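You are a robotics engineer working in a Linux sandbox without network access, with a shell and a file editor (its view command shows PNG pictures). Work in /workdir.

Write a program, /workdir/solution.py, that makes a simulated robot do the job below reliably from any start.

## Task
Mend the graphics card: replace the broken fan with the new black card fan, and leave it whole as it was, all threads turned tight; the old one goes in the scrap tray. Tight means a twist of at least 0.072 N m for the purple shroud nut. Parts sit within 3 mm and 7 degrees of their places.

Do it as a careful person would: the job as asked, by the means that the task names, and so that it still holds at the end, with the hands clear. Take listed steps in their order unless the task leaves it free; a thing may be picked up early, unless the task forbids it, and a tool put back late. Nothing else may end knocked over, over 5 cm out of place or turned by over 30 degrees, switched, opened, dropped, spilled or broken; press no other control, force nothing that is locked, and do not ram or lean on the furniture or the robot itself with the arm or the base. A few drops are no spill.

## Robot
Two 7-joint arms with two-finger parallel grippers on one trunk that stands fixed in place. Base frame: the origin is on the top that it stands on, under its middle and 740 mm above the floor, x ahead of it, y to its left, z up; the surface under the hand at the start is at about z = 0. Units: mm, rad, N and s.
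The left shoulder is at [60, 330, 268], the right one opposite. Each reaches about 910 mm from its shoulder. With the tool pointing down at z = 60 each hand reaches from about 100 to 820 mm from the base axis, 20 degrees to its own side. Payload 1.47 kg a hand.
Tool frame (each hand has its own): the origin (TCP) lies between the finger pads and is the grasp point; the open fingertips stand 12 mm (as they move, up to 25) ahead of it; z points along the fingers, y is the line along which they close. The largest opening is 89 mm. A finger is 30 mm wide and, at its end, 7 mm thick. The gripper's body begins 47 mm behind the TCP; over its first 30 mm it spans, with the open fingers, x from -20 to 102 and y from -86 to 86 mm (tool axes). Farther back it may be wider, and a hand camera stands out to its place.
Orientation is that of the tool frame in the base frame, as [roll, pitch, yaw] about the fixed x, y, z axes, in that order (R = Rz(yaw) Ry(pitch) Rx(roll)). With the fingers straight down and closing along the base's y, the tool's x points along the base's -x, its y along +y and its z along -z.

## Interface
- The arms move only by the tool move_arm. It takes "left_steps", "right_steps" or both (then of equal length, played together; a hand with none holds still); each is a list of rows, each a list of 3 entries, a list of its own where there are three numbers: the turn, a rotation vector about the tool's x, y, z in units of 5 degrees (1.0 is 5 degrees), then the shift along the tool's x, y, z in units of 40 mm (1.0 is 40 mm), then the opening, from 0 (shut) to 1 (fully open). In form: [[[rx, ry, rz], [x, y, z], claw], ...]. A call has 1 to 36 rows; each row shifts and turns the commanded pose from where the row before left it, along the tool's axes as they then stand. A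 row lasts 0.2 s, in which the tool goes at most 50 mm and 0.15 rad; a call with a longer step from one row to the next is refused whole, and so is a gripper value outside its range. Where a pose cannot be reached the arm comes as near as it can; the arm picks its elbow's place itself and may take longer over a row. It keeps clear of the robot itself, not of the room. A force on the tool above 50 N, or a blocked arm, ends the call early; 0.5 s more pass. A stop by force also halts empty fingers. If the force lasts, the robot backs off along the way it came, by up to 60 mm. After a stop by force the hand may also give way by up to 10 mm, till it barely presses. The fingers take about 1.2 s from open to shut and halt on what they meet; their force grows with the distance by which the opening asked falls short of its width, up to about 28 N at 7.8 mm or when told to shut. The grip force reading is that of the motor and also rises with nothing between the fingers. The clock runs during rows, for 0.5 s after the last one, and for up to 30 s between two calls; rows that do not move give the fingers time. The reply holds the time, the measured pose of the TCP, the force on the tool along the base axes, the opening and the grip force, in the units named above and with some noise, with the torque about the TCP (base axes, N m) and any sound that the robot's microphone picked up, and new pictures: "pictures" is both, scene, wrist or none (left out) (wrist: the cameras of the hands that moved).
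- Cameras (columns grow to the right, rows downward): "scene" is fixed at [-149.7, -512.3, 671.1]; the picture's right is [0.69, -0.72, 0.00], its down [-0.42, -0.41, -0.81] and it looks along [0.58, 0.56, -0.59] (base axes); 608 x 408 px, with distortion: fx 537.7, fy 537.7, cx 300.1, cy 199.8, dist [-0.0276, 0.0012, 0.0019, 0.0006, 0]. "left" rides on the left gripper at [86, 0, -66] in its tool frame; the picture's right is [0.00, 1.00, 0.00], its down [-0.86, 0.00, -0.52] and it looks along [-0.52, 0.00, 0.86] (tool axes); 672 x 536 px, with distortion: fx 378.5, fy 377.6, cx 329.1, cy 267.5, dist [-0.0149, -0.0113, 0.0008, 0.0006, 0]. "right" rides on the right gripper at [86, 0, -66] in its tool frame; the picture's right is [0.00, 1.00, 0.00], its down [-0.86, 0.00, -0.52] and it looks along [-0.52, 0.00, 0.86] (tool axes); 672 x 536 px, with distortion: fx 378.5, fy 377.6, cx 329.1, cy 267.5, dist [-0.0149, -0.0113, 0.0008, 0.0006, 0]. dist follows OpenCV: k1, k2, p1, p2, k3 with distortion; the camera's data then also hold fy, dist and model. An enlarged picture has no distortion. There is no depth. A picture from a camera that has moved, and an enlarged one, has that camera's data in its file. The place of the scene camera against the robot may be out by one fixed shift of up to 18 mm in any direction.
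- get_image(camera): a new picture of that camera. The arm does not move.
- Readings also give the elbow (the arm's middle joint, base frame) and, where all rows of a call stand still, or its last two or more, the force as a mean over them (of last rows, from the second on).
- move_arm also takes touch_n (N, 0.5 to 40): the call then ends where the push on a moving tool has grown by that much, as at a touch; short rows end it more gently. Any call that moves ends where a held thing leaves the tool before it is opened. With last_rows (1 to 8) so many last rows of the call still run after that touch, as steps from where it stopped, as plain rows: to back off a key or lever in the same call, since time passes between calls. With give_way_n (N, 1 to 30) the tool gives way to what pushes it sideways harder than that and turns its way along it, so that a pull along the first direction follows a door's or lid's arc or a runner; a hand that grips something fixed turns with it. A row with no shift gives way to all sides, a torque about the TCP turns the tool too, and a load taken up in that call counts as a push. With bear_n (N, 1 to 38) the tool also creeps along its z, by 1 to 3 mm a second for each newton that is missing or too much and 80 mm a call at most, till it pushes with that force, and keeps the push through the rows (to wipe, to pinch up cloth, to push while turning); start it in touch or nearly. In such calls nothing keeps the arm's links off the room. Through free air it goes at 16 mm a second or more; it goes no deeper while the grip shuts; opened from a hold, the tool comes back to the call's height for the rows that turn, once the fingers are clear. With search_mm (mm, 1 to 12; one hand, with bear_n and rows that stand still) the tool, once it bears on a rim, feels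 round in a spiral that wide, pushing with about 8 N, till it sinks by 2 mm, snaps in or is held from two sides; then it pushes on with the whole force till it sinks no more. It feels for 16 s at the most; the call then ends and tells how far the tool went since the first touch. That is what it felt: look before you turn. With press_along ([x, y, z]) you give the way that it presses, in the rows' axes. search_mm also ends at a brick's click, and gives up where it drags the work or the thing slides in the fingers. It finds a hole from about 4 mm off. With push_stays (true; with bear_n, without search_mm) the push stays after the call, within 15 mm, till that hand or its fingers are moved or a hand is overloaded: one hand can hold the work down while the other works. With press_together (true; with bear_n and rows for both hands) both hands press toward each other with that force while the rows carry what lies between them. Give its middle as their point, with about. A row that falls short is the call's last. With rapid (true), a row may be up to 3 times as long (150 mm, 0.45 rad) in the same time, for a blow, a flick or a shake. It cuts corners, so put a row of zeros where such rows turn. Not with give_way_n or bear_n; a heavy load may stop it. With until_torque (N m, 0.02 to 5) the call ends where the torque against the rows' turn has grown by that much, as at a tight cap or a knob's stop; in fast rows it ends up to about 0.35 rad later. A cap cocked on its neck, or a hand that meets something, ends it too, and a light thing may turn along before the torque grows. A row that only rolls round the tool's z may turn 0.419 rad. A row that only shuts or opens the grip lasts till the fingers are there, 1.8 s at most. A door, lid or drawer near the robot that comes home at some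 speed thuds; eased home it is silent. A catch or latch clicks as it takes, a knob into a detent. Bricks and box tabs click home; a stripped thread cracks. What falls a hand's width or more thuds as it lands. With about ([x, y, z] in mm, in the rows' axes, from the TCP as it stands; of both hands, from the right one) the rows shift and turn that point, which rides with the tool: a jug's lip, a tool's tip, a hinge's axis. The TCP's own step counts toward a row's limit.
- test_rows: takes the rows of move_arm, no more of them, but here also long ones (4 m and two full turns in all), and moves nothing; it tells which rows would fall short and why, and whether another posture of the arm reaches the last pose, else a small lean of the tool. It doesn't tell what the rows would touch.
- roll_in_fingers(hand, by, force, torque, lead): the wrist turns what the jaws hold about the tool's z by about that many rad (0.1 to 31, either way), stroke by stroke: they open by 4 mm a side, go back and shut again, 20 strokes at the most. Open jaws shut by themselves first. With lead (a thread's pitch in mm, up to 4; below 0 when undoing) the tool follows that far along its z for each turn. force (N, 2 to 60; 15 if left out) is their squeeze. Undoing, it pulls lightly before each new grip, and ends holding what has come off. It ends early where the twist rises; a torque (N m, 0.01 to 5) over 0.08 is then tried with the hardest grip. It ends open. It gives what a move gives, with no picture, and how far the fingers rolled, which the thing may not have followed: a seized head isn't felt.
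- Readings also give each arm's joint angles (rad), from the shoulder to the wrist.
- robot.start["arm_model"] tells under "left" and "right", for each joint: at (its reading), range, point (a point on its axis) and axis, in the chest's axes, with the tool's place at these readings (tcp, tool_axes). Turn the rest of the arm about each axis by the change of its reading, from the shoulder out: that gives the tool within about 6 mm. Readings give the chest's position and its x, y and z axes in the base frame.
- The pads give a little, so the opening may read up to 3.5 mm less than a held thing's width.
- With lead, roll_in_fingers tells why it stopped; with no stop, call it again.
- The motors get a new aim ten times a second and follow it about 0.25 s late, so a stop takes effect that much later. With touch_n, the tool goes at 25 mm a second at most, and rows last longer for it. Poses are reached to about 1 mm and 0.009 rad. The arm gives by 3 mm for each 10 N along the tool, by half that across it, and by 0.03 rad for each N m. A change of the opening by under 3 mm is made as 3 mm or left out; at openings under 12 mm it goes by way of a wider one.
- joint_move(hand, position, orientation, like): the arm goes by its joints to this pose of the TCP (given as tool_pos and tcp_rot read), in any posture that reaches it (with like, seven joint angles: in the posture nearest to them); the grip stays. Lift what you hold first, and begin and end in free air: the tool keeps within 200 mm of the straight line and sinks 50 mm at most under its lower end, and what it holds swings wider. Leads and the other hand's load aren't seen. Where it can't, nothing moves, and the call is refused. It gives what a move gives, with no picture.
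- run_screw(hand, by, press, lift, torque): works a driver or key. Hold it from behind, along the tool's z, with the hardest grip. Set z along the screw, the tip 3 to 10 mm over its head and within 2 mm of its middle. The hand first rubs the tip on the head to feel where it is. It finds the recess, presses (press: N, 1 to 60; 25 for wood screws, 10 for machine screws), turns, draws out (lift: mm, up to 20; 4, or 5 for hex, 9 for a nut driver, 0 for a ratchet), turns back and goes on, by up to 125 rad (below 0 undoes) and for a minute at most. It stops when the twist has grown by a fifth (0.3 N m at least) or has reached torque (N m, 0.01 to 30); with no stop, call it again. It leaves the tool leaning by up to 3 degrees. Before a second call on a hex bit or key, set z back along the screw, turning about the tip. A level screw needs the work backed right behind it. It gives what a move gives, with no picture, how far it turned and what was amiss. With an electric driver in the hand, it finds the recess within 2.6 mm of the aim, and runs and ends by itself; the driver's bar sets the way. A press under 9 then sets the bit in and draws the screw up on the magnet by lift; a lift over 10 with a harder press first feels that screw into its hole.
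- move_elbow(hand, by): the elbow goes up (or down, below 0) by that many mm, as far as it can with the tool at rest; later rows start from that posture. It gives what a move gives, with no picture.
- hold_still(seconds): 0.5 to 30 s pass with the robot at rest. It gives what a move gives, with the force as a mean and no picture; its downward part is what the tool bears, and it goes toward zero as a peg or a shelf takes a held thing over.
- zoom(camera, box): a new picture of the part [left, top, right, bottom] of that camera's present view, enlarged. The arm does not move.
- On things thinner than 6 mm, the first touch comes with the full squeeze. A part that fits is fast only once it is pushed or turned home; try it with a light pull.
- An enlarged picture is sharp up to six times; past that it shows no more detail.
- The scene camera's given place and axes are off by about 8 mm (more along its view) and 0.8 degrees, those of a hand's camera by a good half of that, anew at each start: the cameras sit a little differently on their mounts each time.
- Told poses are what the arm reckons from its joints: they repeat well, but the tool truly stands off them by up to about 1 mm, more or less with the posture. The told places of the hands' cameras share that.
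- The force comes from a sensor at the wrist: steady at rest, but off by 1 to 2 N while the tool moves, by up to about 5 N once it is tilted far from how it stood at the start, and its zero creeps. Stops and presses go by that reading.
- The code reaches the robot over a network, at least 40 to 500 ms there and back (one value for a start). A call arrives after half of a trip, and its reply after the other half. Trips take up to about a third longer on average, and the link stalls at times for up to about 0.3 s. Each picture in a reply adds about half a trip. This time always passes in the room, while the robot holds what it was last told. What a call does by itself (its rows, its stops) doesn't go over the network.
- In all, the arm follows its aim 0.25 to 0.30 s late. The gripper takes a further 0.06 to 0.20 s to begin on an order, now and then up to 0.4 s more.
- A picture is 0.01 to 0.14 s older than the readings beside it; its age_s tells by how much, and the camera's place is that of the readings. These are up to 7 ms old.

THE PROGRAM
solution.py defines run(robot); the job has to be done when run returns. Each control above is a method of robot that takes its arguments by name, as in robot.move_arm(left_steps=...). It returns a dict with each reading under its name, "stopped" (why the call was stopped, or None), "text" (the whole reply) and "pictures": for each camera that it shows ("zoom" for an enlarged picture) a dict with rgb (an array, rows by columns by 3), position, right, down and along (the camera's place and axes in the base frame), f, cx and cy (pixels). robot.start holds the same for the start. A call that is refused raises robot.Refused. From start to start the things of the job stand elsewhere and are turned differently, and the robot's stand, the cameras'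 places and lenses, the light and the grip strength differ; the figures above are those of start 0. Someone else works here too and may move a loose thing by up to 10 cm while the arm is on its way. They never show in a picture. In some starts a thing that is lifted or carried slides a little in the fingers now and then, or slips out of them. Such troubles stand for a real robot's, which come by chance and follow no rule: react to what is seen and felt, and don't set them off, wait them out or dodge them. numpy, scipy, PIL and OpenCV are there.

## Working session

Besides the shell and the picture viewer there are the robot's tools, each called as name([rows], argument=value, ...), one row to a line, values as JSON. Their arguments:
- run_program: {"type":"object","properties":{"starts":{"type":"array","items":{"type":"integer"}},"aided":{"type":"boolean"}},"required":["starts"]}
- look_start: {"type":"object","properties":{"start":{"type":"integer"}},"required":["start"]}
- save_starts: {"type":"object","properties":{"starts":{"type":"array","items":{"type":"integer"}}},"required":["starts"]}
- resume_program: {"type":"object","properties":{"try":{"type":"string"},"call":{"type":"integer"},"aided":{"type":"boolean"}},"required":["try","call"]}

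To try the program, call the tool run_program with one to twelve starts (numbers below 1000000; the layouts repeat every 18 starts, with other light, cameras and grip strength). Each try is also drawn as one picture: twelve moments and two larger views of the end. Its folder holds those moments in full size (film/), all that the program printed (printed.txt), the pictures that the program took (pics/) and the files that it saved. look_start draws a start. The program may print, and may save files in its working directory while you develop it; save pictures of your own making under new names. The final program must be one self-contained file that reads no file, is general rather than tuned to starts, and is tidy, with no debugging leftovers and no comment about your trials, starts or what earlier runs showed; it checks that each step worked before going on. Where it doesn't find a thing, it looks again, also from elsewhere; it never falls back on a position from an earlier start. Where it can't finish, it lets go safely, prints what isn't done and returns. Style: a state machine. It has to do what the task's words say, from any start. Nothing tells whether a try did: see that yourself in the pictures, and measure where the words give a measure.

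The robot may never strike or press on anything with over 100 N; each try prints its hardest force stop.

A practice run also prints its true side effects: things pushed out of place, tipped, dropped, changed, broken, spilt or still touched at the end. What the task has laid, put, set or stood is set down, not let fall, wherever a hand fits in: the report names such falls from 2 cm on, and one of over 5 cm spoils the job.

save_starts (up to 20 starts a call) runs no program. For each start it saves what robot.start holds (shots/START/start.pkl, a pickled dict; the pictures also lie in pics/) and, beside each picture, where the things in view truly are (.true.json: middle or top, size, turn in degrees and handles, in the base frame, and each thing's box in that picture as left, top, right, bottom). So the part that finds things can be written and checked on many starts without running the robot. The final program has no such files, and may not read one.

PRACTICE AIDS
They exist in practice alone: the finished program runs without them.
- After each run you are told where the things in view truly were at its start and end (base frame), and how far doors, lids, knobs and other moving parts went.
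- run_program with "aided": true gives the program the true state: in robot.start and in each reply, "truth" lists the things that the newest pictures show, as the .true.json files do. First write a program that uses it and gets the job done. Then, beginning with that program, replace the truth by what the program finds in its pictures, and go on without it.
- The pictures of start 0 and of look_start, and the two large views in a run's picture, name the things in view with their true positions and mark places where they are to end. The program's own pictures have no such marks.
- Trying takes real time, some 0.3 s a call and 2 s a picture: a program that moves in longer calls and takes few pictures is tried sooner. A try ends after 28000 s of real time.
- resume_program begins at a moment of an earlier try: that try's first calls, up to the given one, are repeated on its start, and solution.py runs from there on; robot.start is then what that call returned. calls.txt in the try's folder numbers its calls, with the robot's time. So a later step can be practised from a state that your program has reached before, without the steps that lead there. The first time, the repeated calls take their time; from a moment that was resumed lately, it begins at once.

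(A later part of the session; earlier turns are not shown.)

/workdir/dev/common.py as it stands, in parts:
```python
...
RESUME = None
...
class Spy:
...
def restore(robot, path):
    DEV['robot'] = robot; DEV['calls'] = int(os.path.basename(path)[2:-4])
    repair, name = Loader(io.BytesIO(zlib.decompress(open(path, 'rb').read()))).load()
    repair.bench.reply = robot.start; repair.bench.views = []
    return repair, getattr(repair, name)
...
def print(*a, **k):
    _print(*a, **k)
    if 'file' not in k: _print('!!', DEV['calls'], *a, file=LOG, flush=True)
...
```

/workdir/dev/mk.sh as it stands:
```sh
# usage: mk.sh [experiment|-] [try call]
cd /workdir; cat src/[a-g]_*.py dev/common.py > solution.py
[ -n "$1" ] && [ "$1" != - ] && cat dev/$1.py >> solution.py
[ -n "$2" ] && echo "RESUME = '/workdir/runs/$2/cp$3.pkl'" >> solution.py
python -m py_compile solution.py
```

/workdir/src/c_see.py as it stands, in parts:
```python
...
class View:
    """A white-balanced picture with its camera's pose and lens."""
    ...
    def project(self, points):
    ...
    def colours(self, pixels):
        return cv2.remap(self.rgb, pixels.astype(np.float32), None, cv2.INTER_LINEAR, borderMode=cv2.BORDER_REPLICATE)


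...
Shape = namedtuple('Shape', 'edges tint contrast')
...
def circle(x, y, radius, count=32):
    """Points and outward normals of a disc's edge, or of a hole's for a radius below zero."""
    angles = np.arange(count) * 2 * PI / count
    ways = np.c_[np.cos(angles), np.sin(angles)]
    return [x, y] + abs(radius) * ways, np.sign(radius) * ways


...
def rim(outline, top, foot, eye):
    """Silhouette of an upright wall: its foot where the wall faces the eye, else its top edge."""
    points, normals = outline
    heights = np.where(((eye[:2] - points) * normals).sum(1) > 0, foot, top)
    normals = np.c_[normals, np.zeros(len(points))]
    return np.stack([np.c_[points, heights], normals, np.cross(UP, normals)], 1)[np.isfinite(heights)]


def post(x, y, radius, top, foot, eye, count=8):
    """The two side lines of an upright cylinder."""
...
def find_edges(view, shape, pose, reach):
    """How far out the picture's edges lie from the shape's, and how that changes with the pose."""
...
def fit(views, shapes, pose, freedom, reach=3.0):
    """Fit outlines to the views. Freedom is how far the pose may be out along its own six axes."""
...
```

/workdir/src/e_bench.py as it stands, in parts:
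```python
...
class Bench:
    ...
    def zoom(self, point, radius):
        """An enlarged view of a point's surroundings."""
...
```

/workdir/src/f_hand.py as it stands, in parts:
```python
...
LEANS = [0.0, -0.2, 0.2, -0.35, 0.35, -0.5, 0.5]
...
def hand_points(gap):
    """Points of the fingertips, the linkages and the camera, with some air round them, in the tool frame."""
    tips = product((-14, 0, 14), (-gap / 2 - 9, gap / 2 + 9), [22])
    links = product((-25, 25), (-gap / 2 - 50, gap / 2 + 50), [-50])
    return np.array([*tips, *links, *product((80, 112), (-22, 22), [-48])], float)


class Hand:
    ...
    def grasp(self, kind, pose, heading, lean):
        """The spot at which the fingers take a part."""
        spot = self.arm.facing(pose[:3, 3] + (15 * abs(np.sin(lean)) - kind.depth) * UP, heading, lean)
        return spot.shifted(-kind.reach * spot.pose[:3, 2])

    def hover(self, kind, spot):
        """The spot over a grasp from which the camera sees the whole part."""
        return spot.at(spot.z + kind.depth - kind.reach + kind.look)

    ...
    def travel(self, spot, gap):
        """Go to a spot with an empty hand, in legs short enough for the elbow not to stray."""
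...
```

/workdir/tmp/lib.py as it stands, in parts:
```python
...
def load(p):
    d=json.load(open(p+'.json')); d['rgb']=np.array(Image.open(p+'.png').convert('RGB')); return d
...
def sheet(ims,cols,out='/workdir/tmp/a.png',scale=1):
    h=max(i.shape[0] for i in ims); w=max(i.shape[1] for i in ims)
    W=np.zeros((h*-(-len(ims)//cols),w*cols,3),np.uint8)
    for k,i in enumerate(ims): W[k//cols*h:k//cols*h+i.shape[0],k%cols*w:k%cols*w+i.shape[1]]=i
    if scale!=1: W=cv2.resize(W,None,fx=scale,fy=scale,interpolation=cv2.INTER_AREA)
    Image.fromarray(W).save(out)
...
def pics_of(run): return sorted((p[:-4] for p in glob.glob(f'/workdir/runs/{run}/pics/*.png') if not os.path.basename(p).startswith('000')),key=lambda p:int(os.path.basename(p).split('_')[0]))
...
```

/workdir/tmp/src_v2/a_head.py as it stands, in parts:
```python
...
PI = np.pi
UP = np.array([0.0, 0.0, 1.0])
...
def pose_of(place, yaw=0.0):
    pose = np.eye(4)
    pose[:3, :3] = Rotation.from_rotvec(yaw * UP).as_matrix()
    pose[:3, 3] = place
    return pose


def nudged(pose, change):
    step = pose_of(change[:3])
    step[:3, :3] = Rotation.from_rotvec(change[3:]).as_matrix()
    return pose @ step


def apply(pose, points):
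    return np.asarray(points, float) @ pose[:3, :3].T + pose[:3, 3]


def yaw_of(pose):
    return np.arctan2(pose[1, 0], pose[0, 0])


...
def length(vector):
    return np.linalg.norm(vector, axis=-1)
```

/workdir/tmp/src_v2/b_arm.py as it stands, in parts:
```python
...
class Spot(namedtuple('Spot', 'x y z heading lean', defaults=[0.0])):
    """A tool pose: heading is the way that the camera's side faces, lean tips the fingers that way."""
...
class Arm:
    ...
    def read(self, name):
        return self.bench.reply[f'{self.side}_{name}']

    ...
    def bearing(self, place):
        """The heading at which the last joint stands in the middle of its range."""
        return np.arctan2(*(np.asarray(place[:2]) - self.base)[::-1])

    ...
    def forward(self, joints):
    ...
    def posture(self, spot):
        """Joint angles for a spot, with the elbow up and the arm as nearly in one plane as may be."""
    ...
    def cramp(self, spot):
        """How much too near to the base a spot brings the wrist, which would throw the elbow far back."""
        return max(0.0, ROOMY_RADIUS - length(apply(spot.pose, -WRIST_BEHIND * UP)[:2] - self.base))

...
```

View /workdir/runs/028_start132/film.png

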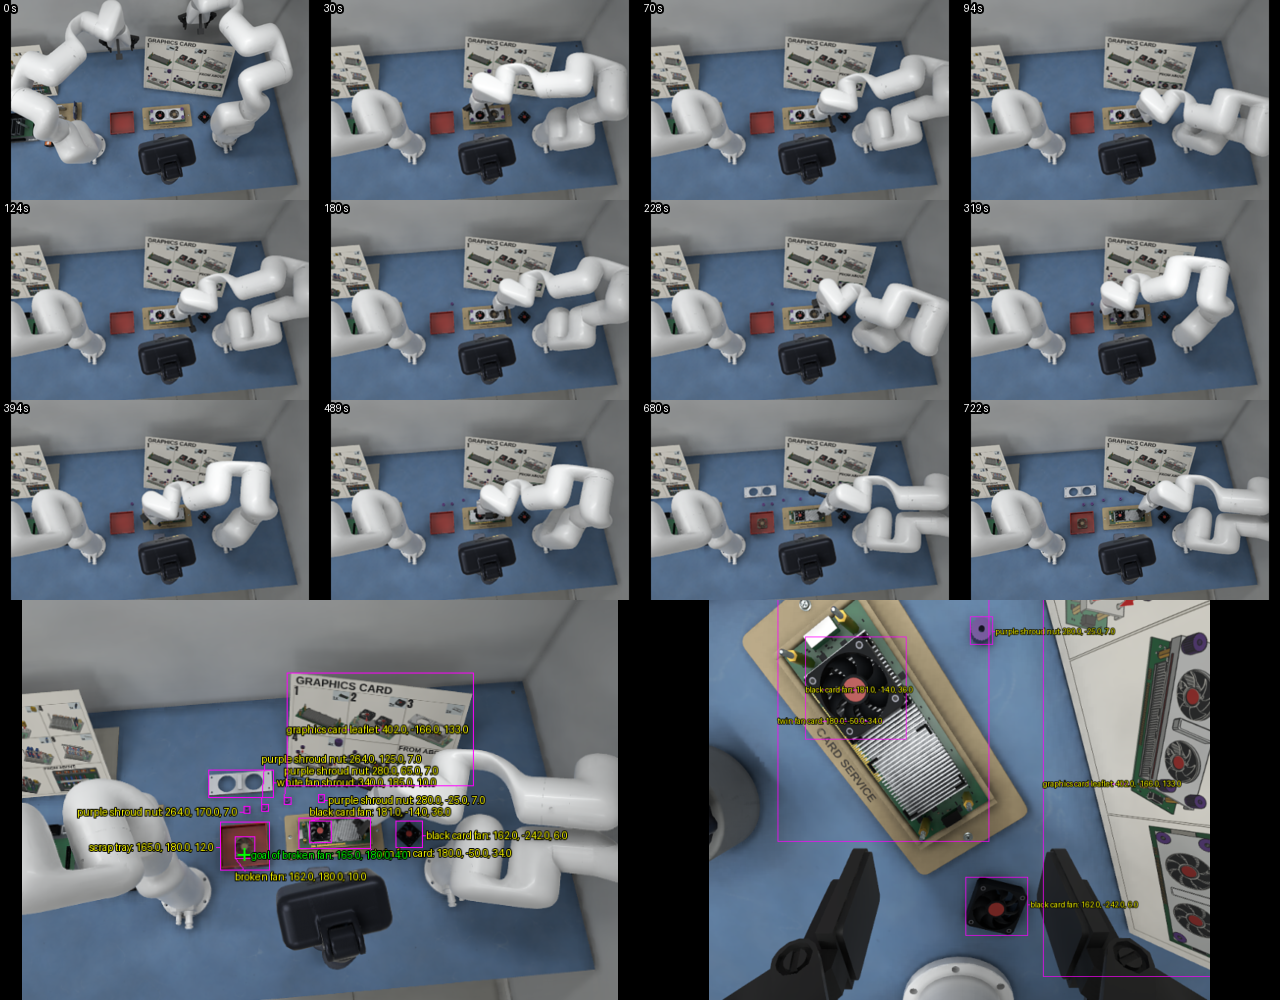

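```bash
cd /workdir && cat > tmp/cp.py <<'E'
import glob,os,sys,pickle,zlib,io
from PIL import Image
for f in sorted(glob.glob('/workdir/src/[a-g]_*.py')): exec(open(f).read())
np.set_printoptions(precision=2,suppress=True,linewidth=200)
def note(*a): pass
class Loader(pickle.Unpickler):
    def persistent_load(self,k): return None if k in('ROBOT','NONE') else globals()[k]
def cp(run,call=None):
    f=f'/workdir/runs/{run}/cp{call}.pkl' if call is not None else glob.glob(f'/workdir/runs/{run}/cp*.pkl')[0]
    return Loader(io.BytesIO(zlib.decompress(open(f,'rb').read()))).load()[0]
E
cat > tmp/t1.py <<'E'
exec(open('/workdir/tmp/cp.py').read())
r=cp('028_start132',253); arm,hand=r.arm,r.hand; part=r.new_fan; kind=part.kind
print(part.place,yaw_of(part.pose))
middle,yaw=arm.bearing(part.place),yaw_of(part.pose); O=[]
for heading,lean in product(np.arange(yaw,yaw+6.2,kind.period),LEANS):
    spot=hand.grasp(kind,part.pose,heading,lean)
    clash=hand.clash(apply(spot.pose,hand_points(kind.gap)),part)
    h=hand.hover(kind,spot); j=arm.posture(h); p,piv,_=arm.forward(j)
    O.append((clash+arm.cramp(spot)+100*abs(lean),clash,arm.cramp(spot),spot.heading-middle,lean,*piv[3],length((p-h.pose)[:3,3])))
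for o in sorted(O)[:10]: print(np.array(o))
import time; t=time.time(); arm.posture(h); print(time.time()-t)
print(arm.limits.T); print(arm.forward(np.array([1.278, -1.108, -0.379, 3.131, -0.468, 0.897, 0.344]))[1])
E
python tmp/t1.py; awk '$1>=258 && $1<=263' runs/028_start132/trace.txt | cut -c1-130;  awk '$1>=298 && $1<=305' runs/028_start136/trace.txt | cut -c1-190
```

```text
[ 163.03 -239.94   12.  ] 0.0
[  54.41    0.      4.41    2.42    0.5   -47.55 -388.43  539.32    0.  ]
[  61.17    0.     11.17   -2.29    0.5   -12.99 -439.96  534.82    0.  ]
[  73.77    0.     38.77    2.42    0.35  -94.39 -422.43  505.09    0.  ]
[  79.37    0.     44.37   -2.29    0.35  -51.91 -481.64  498.42    0.  ]
[  79.37    0.     44.37    0.85   -0.35  -51.99 -481.66  498.37    0.  ]
[  82.56   21.39   11.17    0.85   -0.5   -13.06 -440.01  534.78    0.  ]
[  89.58   15.81   38.77   -0.72   -0.35  -94.48 -422.48  505.01    0.  ]
[  93.81    0.     73.81   -0.72   -0.2  -134.94 -460.79  450.98    0.  ]
[  97.67    0.     77.67   -2.29    0.2   -94.53 -514.13  443.57    0.  ]
[  97.67    0.     77.67    0.85   -0.2   -94.62 -514.12  443.51    0.  ]
0.012169599533081055
[[-3.05 -2.02 -3.05 -0.05 -3.05 -1.66 -3.05]
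 [ 3.05  2.06  3.05  3.16  3.05  3.11  3.05]]
[[  60.1  -330.1   268.  ]
 [  60.1  -330.1   268.  ]
 [ -15.63 -581.13  398.83]
 [   9.28 -565.85  442.48]
 [ 135.98 -249.7   357.38]
 [ 135.98 -249.7   357.38]
 [ 166.42 -159.15  279.58]]
258 move_arm 561.1 [182.1, -50.9, 124.4] [1.133, -0.412, 0.026, 2.763, 0.017, 0.791, 1.843] [29.1, -392.1, 558.0] 88.8 [0.34, 0.08
262 move_arm 567.0 [186.1, -131.0, 132.9] [1.283, -1.107, -0.386, 3.131, -0.476, 0.899, 0.354] [10.9, -566.0, 443.0] 63.9 [1.0, 0.
263 move_arm 568.8 [184.8, -119.0, 131.7] [1.314, -1.019, -0.374, 3.107, -0.471, 0.838, 0.382] [21.8, -552.0, 463.1] 72.0 [0.3, -0
298 move_arm 619.7 [329.4, -35.0, 64.0] [0.766, 0.07, 0.061, 2.499, -0.002, 0.572, -0.754] [110.1, -277.1, 556.9] 50.0 [0.1, -0.3, -0.6] [0.05, -0.02, 0.01]
299 move_arm 621.4 [330.0, -35.1, 58.3] [0.766, 0.087, 0.061, 2.499, -0.003, 0.557, -0.752] [114.0, -274.0, 554.9] 50.0 [-0.1, -0.6, -0.7] [0.0, 0.01, -0.01]
300 move_arm 638.7 [328.9, -35.9, 56.9] [0.752, 0.082, 0.08, 2.515, -0.042, 0.536, -0.714] [113.1, -275.1, 555.9] 50.0 [0.55, 0.21, 4.66] [0.09, -0.2, -0.27]
301 move_arm 639.8 [329.3, -36.2, 56.6] [0.744, 0.086, 0.082, 2.508, -0.009, 0.545, -0.744] [114.0, -274.0, 555.1] 50.0 [8.2, 3.1, 2.6] [-0.06, -0.29, -0.29]
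302 move_arm 641.7 [329.3, -36.2, 56.6] [0.744, 0.086, 0.084, 2.508, -0.009, 0.545, -0.742] [113.8, -275.0, 554.8] 64.1 [0.17, -0.01, -0.38] [0.02, -0.03, 0.0]
303 move_arm 643.2 [325.8, -37.8, 100.3] [0.735, -0.031, 0.094, 2.48, 0.023, 0.702, -0.782] [89.0, -297.2, 561.9] 64.1 [-0.1, -0.1, -1.0] [0.02, -0.03, -0.01]
304 move_arm 644.6 [325.8, -37.8, 100.2] [0.737, -0.033, 0.098, 2.487, 0.002, 0.693, -0.761] [87.9, -298.0, 563.0] 72.0 [0.0, -0.1, -0.5] [0.03, -0.02, 0.0]
305 move_arm 645.7 [325.8, -38.0, 105.7] [0.737, -0.047, 0.098, 2.482, 0.003, 0.709, -0.761] [85.2, -300.0, 563.0] 72.0 [-0.3, -0.1, -0.6] [0.02, -0.06, -0.01]
```

```bash
cd /workdir && sed -n '299,304p' runs/028_start136/calls.txt | cut -c1-700; grep -h -A1 " felt " runs/028_start*/log.txt | grep felt | cut -c1-100
```

```text
299 621.4 s move_arm
300 638.7 s move_arm
301 639.8 s move_arm
302 641.7 s move_arm
303 643.2 s move_arm
304 644.6 s move_arm
   313 felt [0.95 -0.12 -0.60] [0.93 -0.03 4.60] None
   337 felt [-0.62 0.89 -0.26] [1.12 -0.85 4.95] stopped in row 1 (right hand): it sank and bears ag
   414 felt [1.39 0.91 0.07] [0.61 0.42 5.01] stopped in row 1 (right hand): it sank and bears again
   603 felt [-2.52 -0.37 -0.58] [0.07 -0.16 5.00] stopped in row 1 (right hand): it sank and bears a
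   300 felt [-1.01 -0.86 -0.09] [0.55 0.21 4.66] None
   344 felt [0.05 1.51 -0.10] [-0.19 -0.66 4.90] stopped in row 1 (right hand): it sank and bears ag
   500 felt [-1.85 0.86 -0.22] [-1.05 -0.66 5.24] stopped in row 1 (right hand): it sank and bears a
   581 felt [-1.34 1.14 -0.57] [-0.28 -1.56 5.26] None
   286 felt [0.56 -1.18 -0.28] [-0.58 1.26 5.24] stopped in row 1 (right hand): it sank and bears ag
   625 felt [-1.06 0.50 -0.31] [-0.53 -0.50 5.23] stopped in row 1 (right hand): it sank and bears a
   591 felt [-1.74 1.12 -0.20] [-1.69 -0.92 5.13] stopped in row 1 (right hand): it sank and bears a
   311 felt [-0.51 -1.00 0.48] [-0.26 -0.50 5.18] stopped in row 1 (right hand): it sank and bears a
   570 felt [-1.23 1.93 0.00] [1.14 0.76 4.86] None
   653 felt [-0.94 -0.42 -0.30] [0.17 -0.42 5.50] stopped in row 1 (right hand): it sank and bears a
```

```bash
cd /workdir && cat > dev/e_look.py <<'E'
def run(robot):
    r, _ = restore(Spy(robot), RESUME); arm, hand, b = r.arm, r.hand, r.bench
    p = np.array([146., -62, 8])
    for turn in (-2.4, -1.6, -0.8, 0, 0.8, 1.6):
        hand.travel(Spot(146, -62, 85, arm.bearing(p) + turn), 26); b.zoom(p, 16)
    c = r.card[:3, 3]
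    for y in (-80, 80):
        for turn in (-2.4, -0.8, 0.8, 2.4):
            hand.travel(Spot(c[0], c[1] + y, 150, arm.bearing(c) + turn), 89); b.zoom(c + [0, y, 15], 75)
    pickle.dump((r.card, b.mount, b.gains), open('cal.pkl', 'wb'))
E
sh dev/mk.sh e_look 028_start130 76
```

```text
(no output)
```

resume_program(try="028_start130", call=76)

```text
start 130: the program ran to its end; ended at 268 s after 51 calls; force stops 0; side effects: none; picture: runs/029_start130/film.png
truly, at the start (base frame, mm): black card fan middle [280.0, -64.0, 36.0], turned -90.0 degrees; black card fan middle [347.0, -311.0, 6.0], turned 37.0 degrees; white fan shroud middle [280.0, -100.0, 45.0], turned -90.0 degrees; purple shroud nut middle [259.0, -24.0, 52.0], turned -90.0 degrees; purple shroud nut middle [301.0, -24.0, 52.0], turned -90.0 degrees; purple shroud nut middle [259.0, -176.0, 52.0], turned -90.0 degrees; purple shroud nut middle [301.0, -176.0, 52.0], turned -90.0 degrees; broken fan middle [280.0, -136.0, 36.0], turned -90.0 degrees; scrap tray top [265.0, 130.0, 4.0], turned -90.0 degrees; graphics card leaflet middle [563.0, -144.0, 133.0], turned -85.0 degrees; scrap tray middle [265.0, 130.0, 12.0], turned -90.0 degrees; twin fan card middle [280.0, -100.0, 34.0], turned -90.0 degrees; blue controller card middle [340.0, 363.0, 36.0], turned -90.0 degrees
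truly, at the end (base frame, mm): black card fan middle [280.0, -64.0, 36.0], turned -90.0 degrees; black card fan middle [347.0, -311.0, 6.0], turned 37.0 degrees; white fan shroud middle [280.0, -100.0, 45.0], turned -90.0 degrees; purple shroud nut middle [259.0, -24.0, 52.0], turned -90.0 degrees; purple shroud nut middle [301.0, -24.0, 52.0], turned -90.0 degrees; purple shroud nut middle [146.0, -62.0, 7.0], turned 51.0 degrees; purple shroud nut middle [301.0, -176.0, 52.0], turned -90.0 degrees; broken fan middle [280.0, -136.0, 36.0], turned -90.0 degrees; scrap tray top [265.0, 130.0, 4.0], turned -90.0 degrees; twin fan card middle [280.0, -100.0, 34.0], turned -90.0 degrees; scrap tray middle [265.0, 130.0, 12.0], turned -90.0 degrees; graphics card leaflet middle [563.0, -144.0, 133.0], turned -85.0 degrees; yellow backup module middle [230.0, 345.0, 20.0], turned -90.0 degrees; blue controller card middle [340.0, 363.0, 36.0], turned -90.0 degrees
```

```bash
cd /workdir && cat > tmp/v1.py <<'E'
exec(open('/workdir/tmp/lib.py').read())
card,mount,gains=pickle.load(open('/workdir/runs/029_start130/cal.pkl','rb'))
P=pics_of('029_start130'); print(len(P),P[0],card[:3,3])
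V=[View(load(p),mount,gains) for p in P[-14:]]
ims=[np.clip(v.rgb*190,0,255).astype(np.uint8) for v in V[:6]]
sheet([i[68:468,136:536] for i in ims],3,scale=1.2)
ims=[np.clip(v.rgb*150,0,255).astype(np.uint8) for v in V[6:]]
sheet(ims,4,'/workdir/tmp/b.png',0.72)
E
python tmp/v1.py
```

```text
15 /workdir/runs/029_start130/pics/098_zoom [280.87 -99.88   0.  ]
```

View /workdir/tmp/a.png

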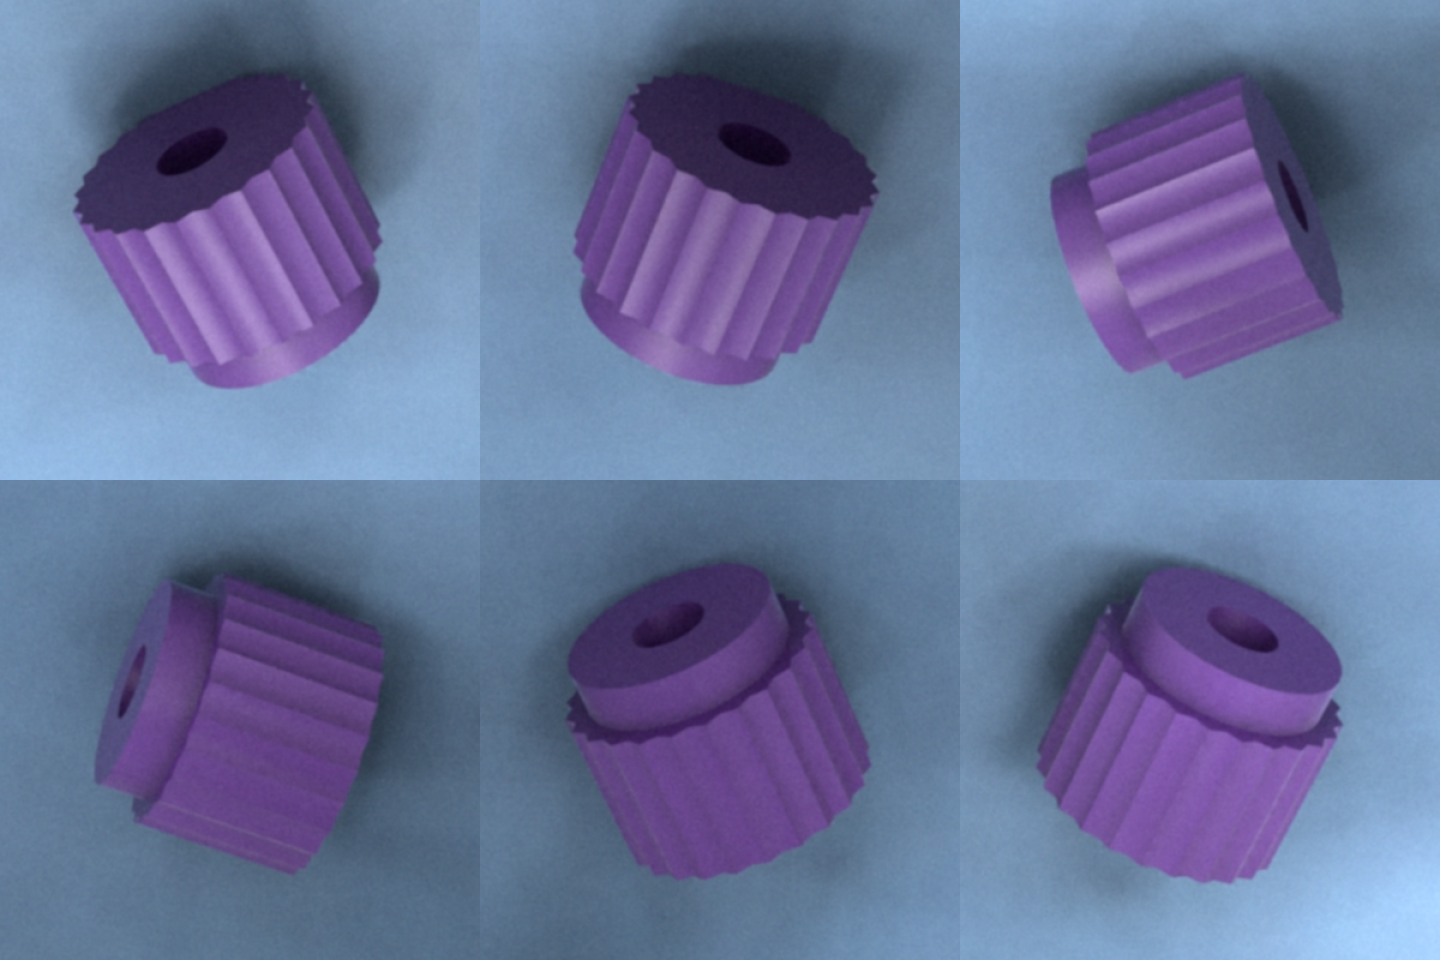

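View /workdir/tmp/b.png

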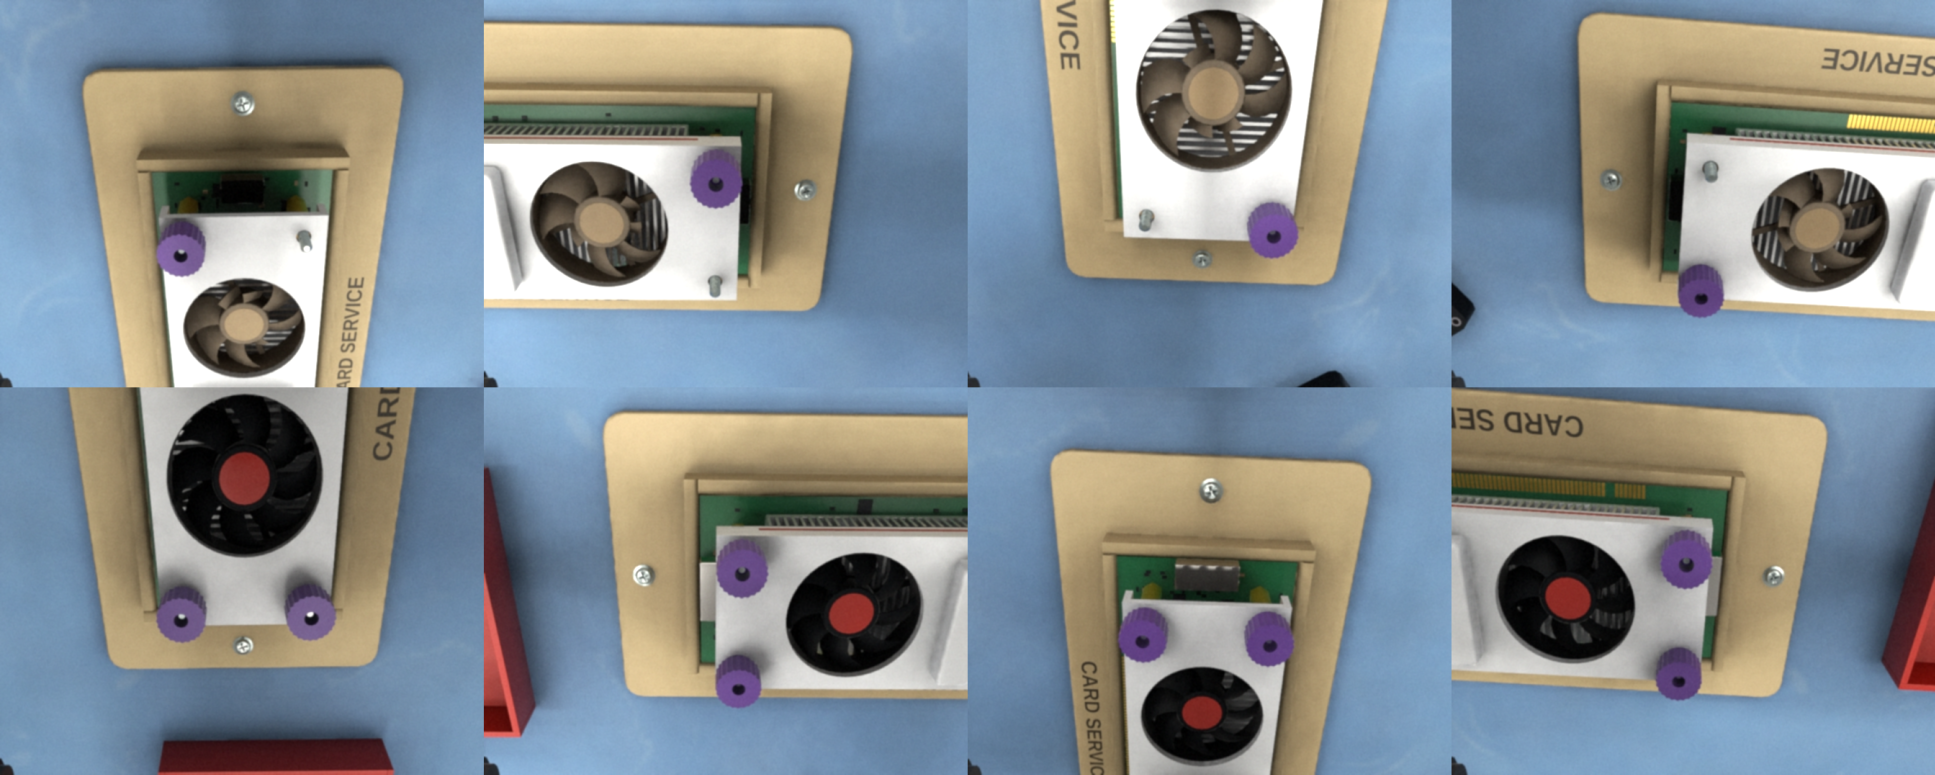

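```bash
cd /workdir && cat > tmp/v2.py <<'E'
exec(open('/workdir/tmp/lib.py').read())
card,mount,gains=pickle.load(open('/workdir/runs/029_start130/cal.pkl','rb'))
P=pics_of('029_start130'); V=[View(load(p),mount,gains) for p in P[-14:]]
def mk(R,L,r,H):
    def edges(eye):
        e=np.concatenate([rim(circle(0,0,a),z,z,eye) for a,z in((R,0),(R,-L),(r,-H))]+[post(0,0,R+.1,-1,1-L,eye,5),post(0,0,r,-L-.8,.5-H,eye,3)])
        rays=e[:,:1]-eye; rays=e[:,:1]+np.linspace(-16,16,65)[:,None]*rays/length(rays)[...,None]
        inside=(length(rays[...,:2])<np.where(rays[...,2]>-L+.05,R,r)-.05)&(abs(rays[...,2]+H/2)<H/2-.05)
        return e[~inside.any(1)]
    return Shape(edges,purple,0.04)
c=np.array([145.5,-61.3,7.9]); best=[]
for yaw in np.arange(12)*PI/6:
    g=nudged(pose_of(c,yaw),[0,0,0,0,PI/2,0])@pose_of(6.75*UP)
    f=fit(V[:6],[mk(7.8,10.3,6.6,13.5)],g,[5,5,5,.5,.5,0]); best.append(f); print('%.2f'%f.support,end=' ')
f=max(best,key=lambda f:f.support); print(f.pose)
def cost(p):
    s=mk(*p[6:]); m=np.concatenate([find_edges(v,s,nudged(f.pose,[*p[:5],0]),0.8)[0] for v in V[:6]]); return np.minimum(abs(m),.5).mean()
from scipy.optimize import minimize
x0=np.array([0,0,0,0,0,0,7.8,10.3,6.6,13.5])
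o=minimize(cost,x0,method='Nelder-Mead',options=dict(initial_simplex=np.vstack([x0,x0+np.diag([.2,.2,.2,.02,.02,.02,.2,.3,.2,.3])]),maxfev=700)); print(o.x,o.fun)
# orthophotos of the fixture
ims=[]
for z in (4,8,12,16):
    g=np.stack(np.meshgrid(np.arange(-65,65,1/3),np.arange(-130,-60,1/3),[z]),-1)[:,:,0]; W=apply(card,g)
    acc=[v.colours(v.project(W)).mean(-1) for v in (V[6],V[7],V[9])]
    ims.append(np.clip(np.dstack([a/np.median(a)*130 for a in acc]),0,255).astype(np.uint8))
sheet(ims,2,scale=2)
E
python tmp/v2.py
```

```text
0.38 0.32 0.40 0.24 0.51 0.53 0.31 0.35 0.40 0.26 0.85 0.85 [[  0.02   0.62   0.78 151.12]
 [ -0.02   0.78  -0.62 -66.29]
 [ -1.    -0.01   0.03   7.68]
 [  0.     0.     0.     1.  ]]
[ 0.09 -0.01 -0.38  0.    0.03  0.03  7.9   9.94  6.48 13.04] 0.09822420813977703
```

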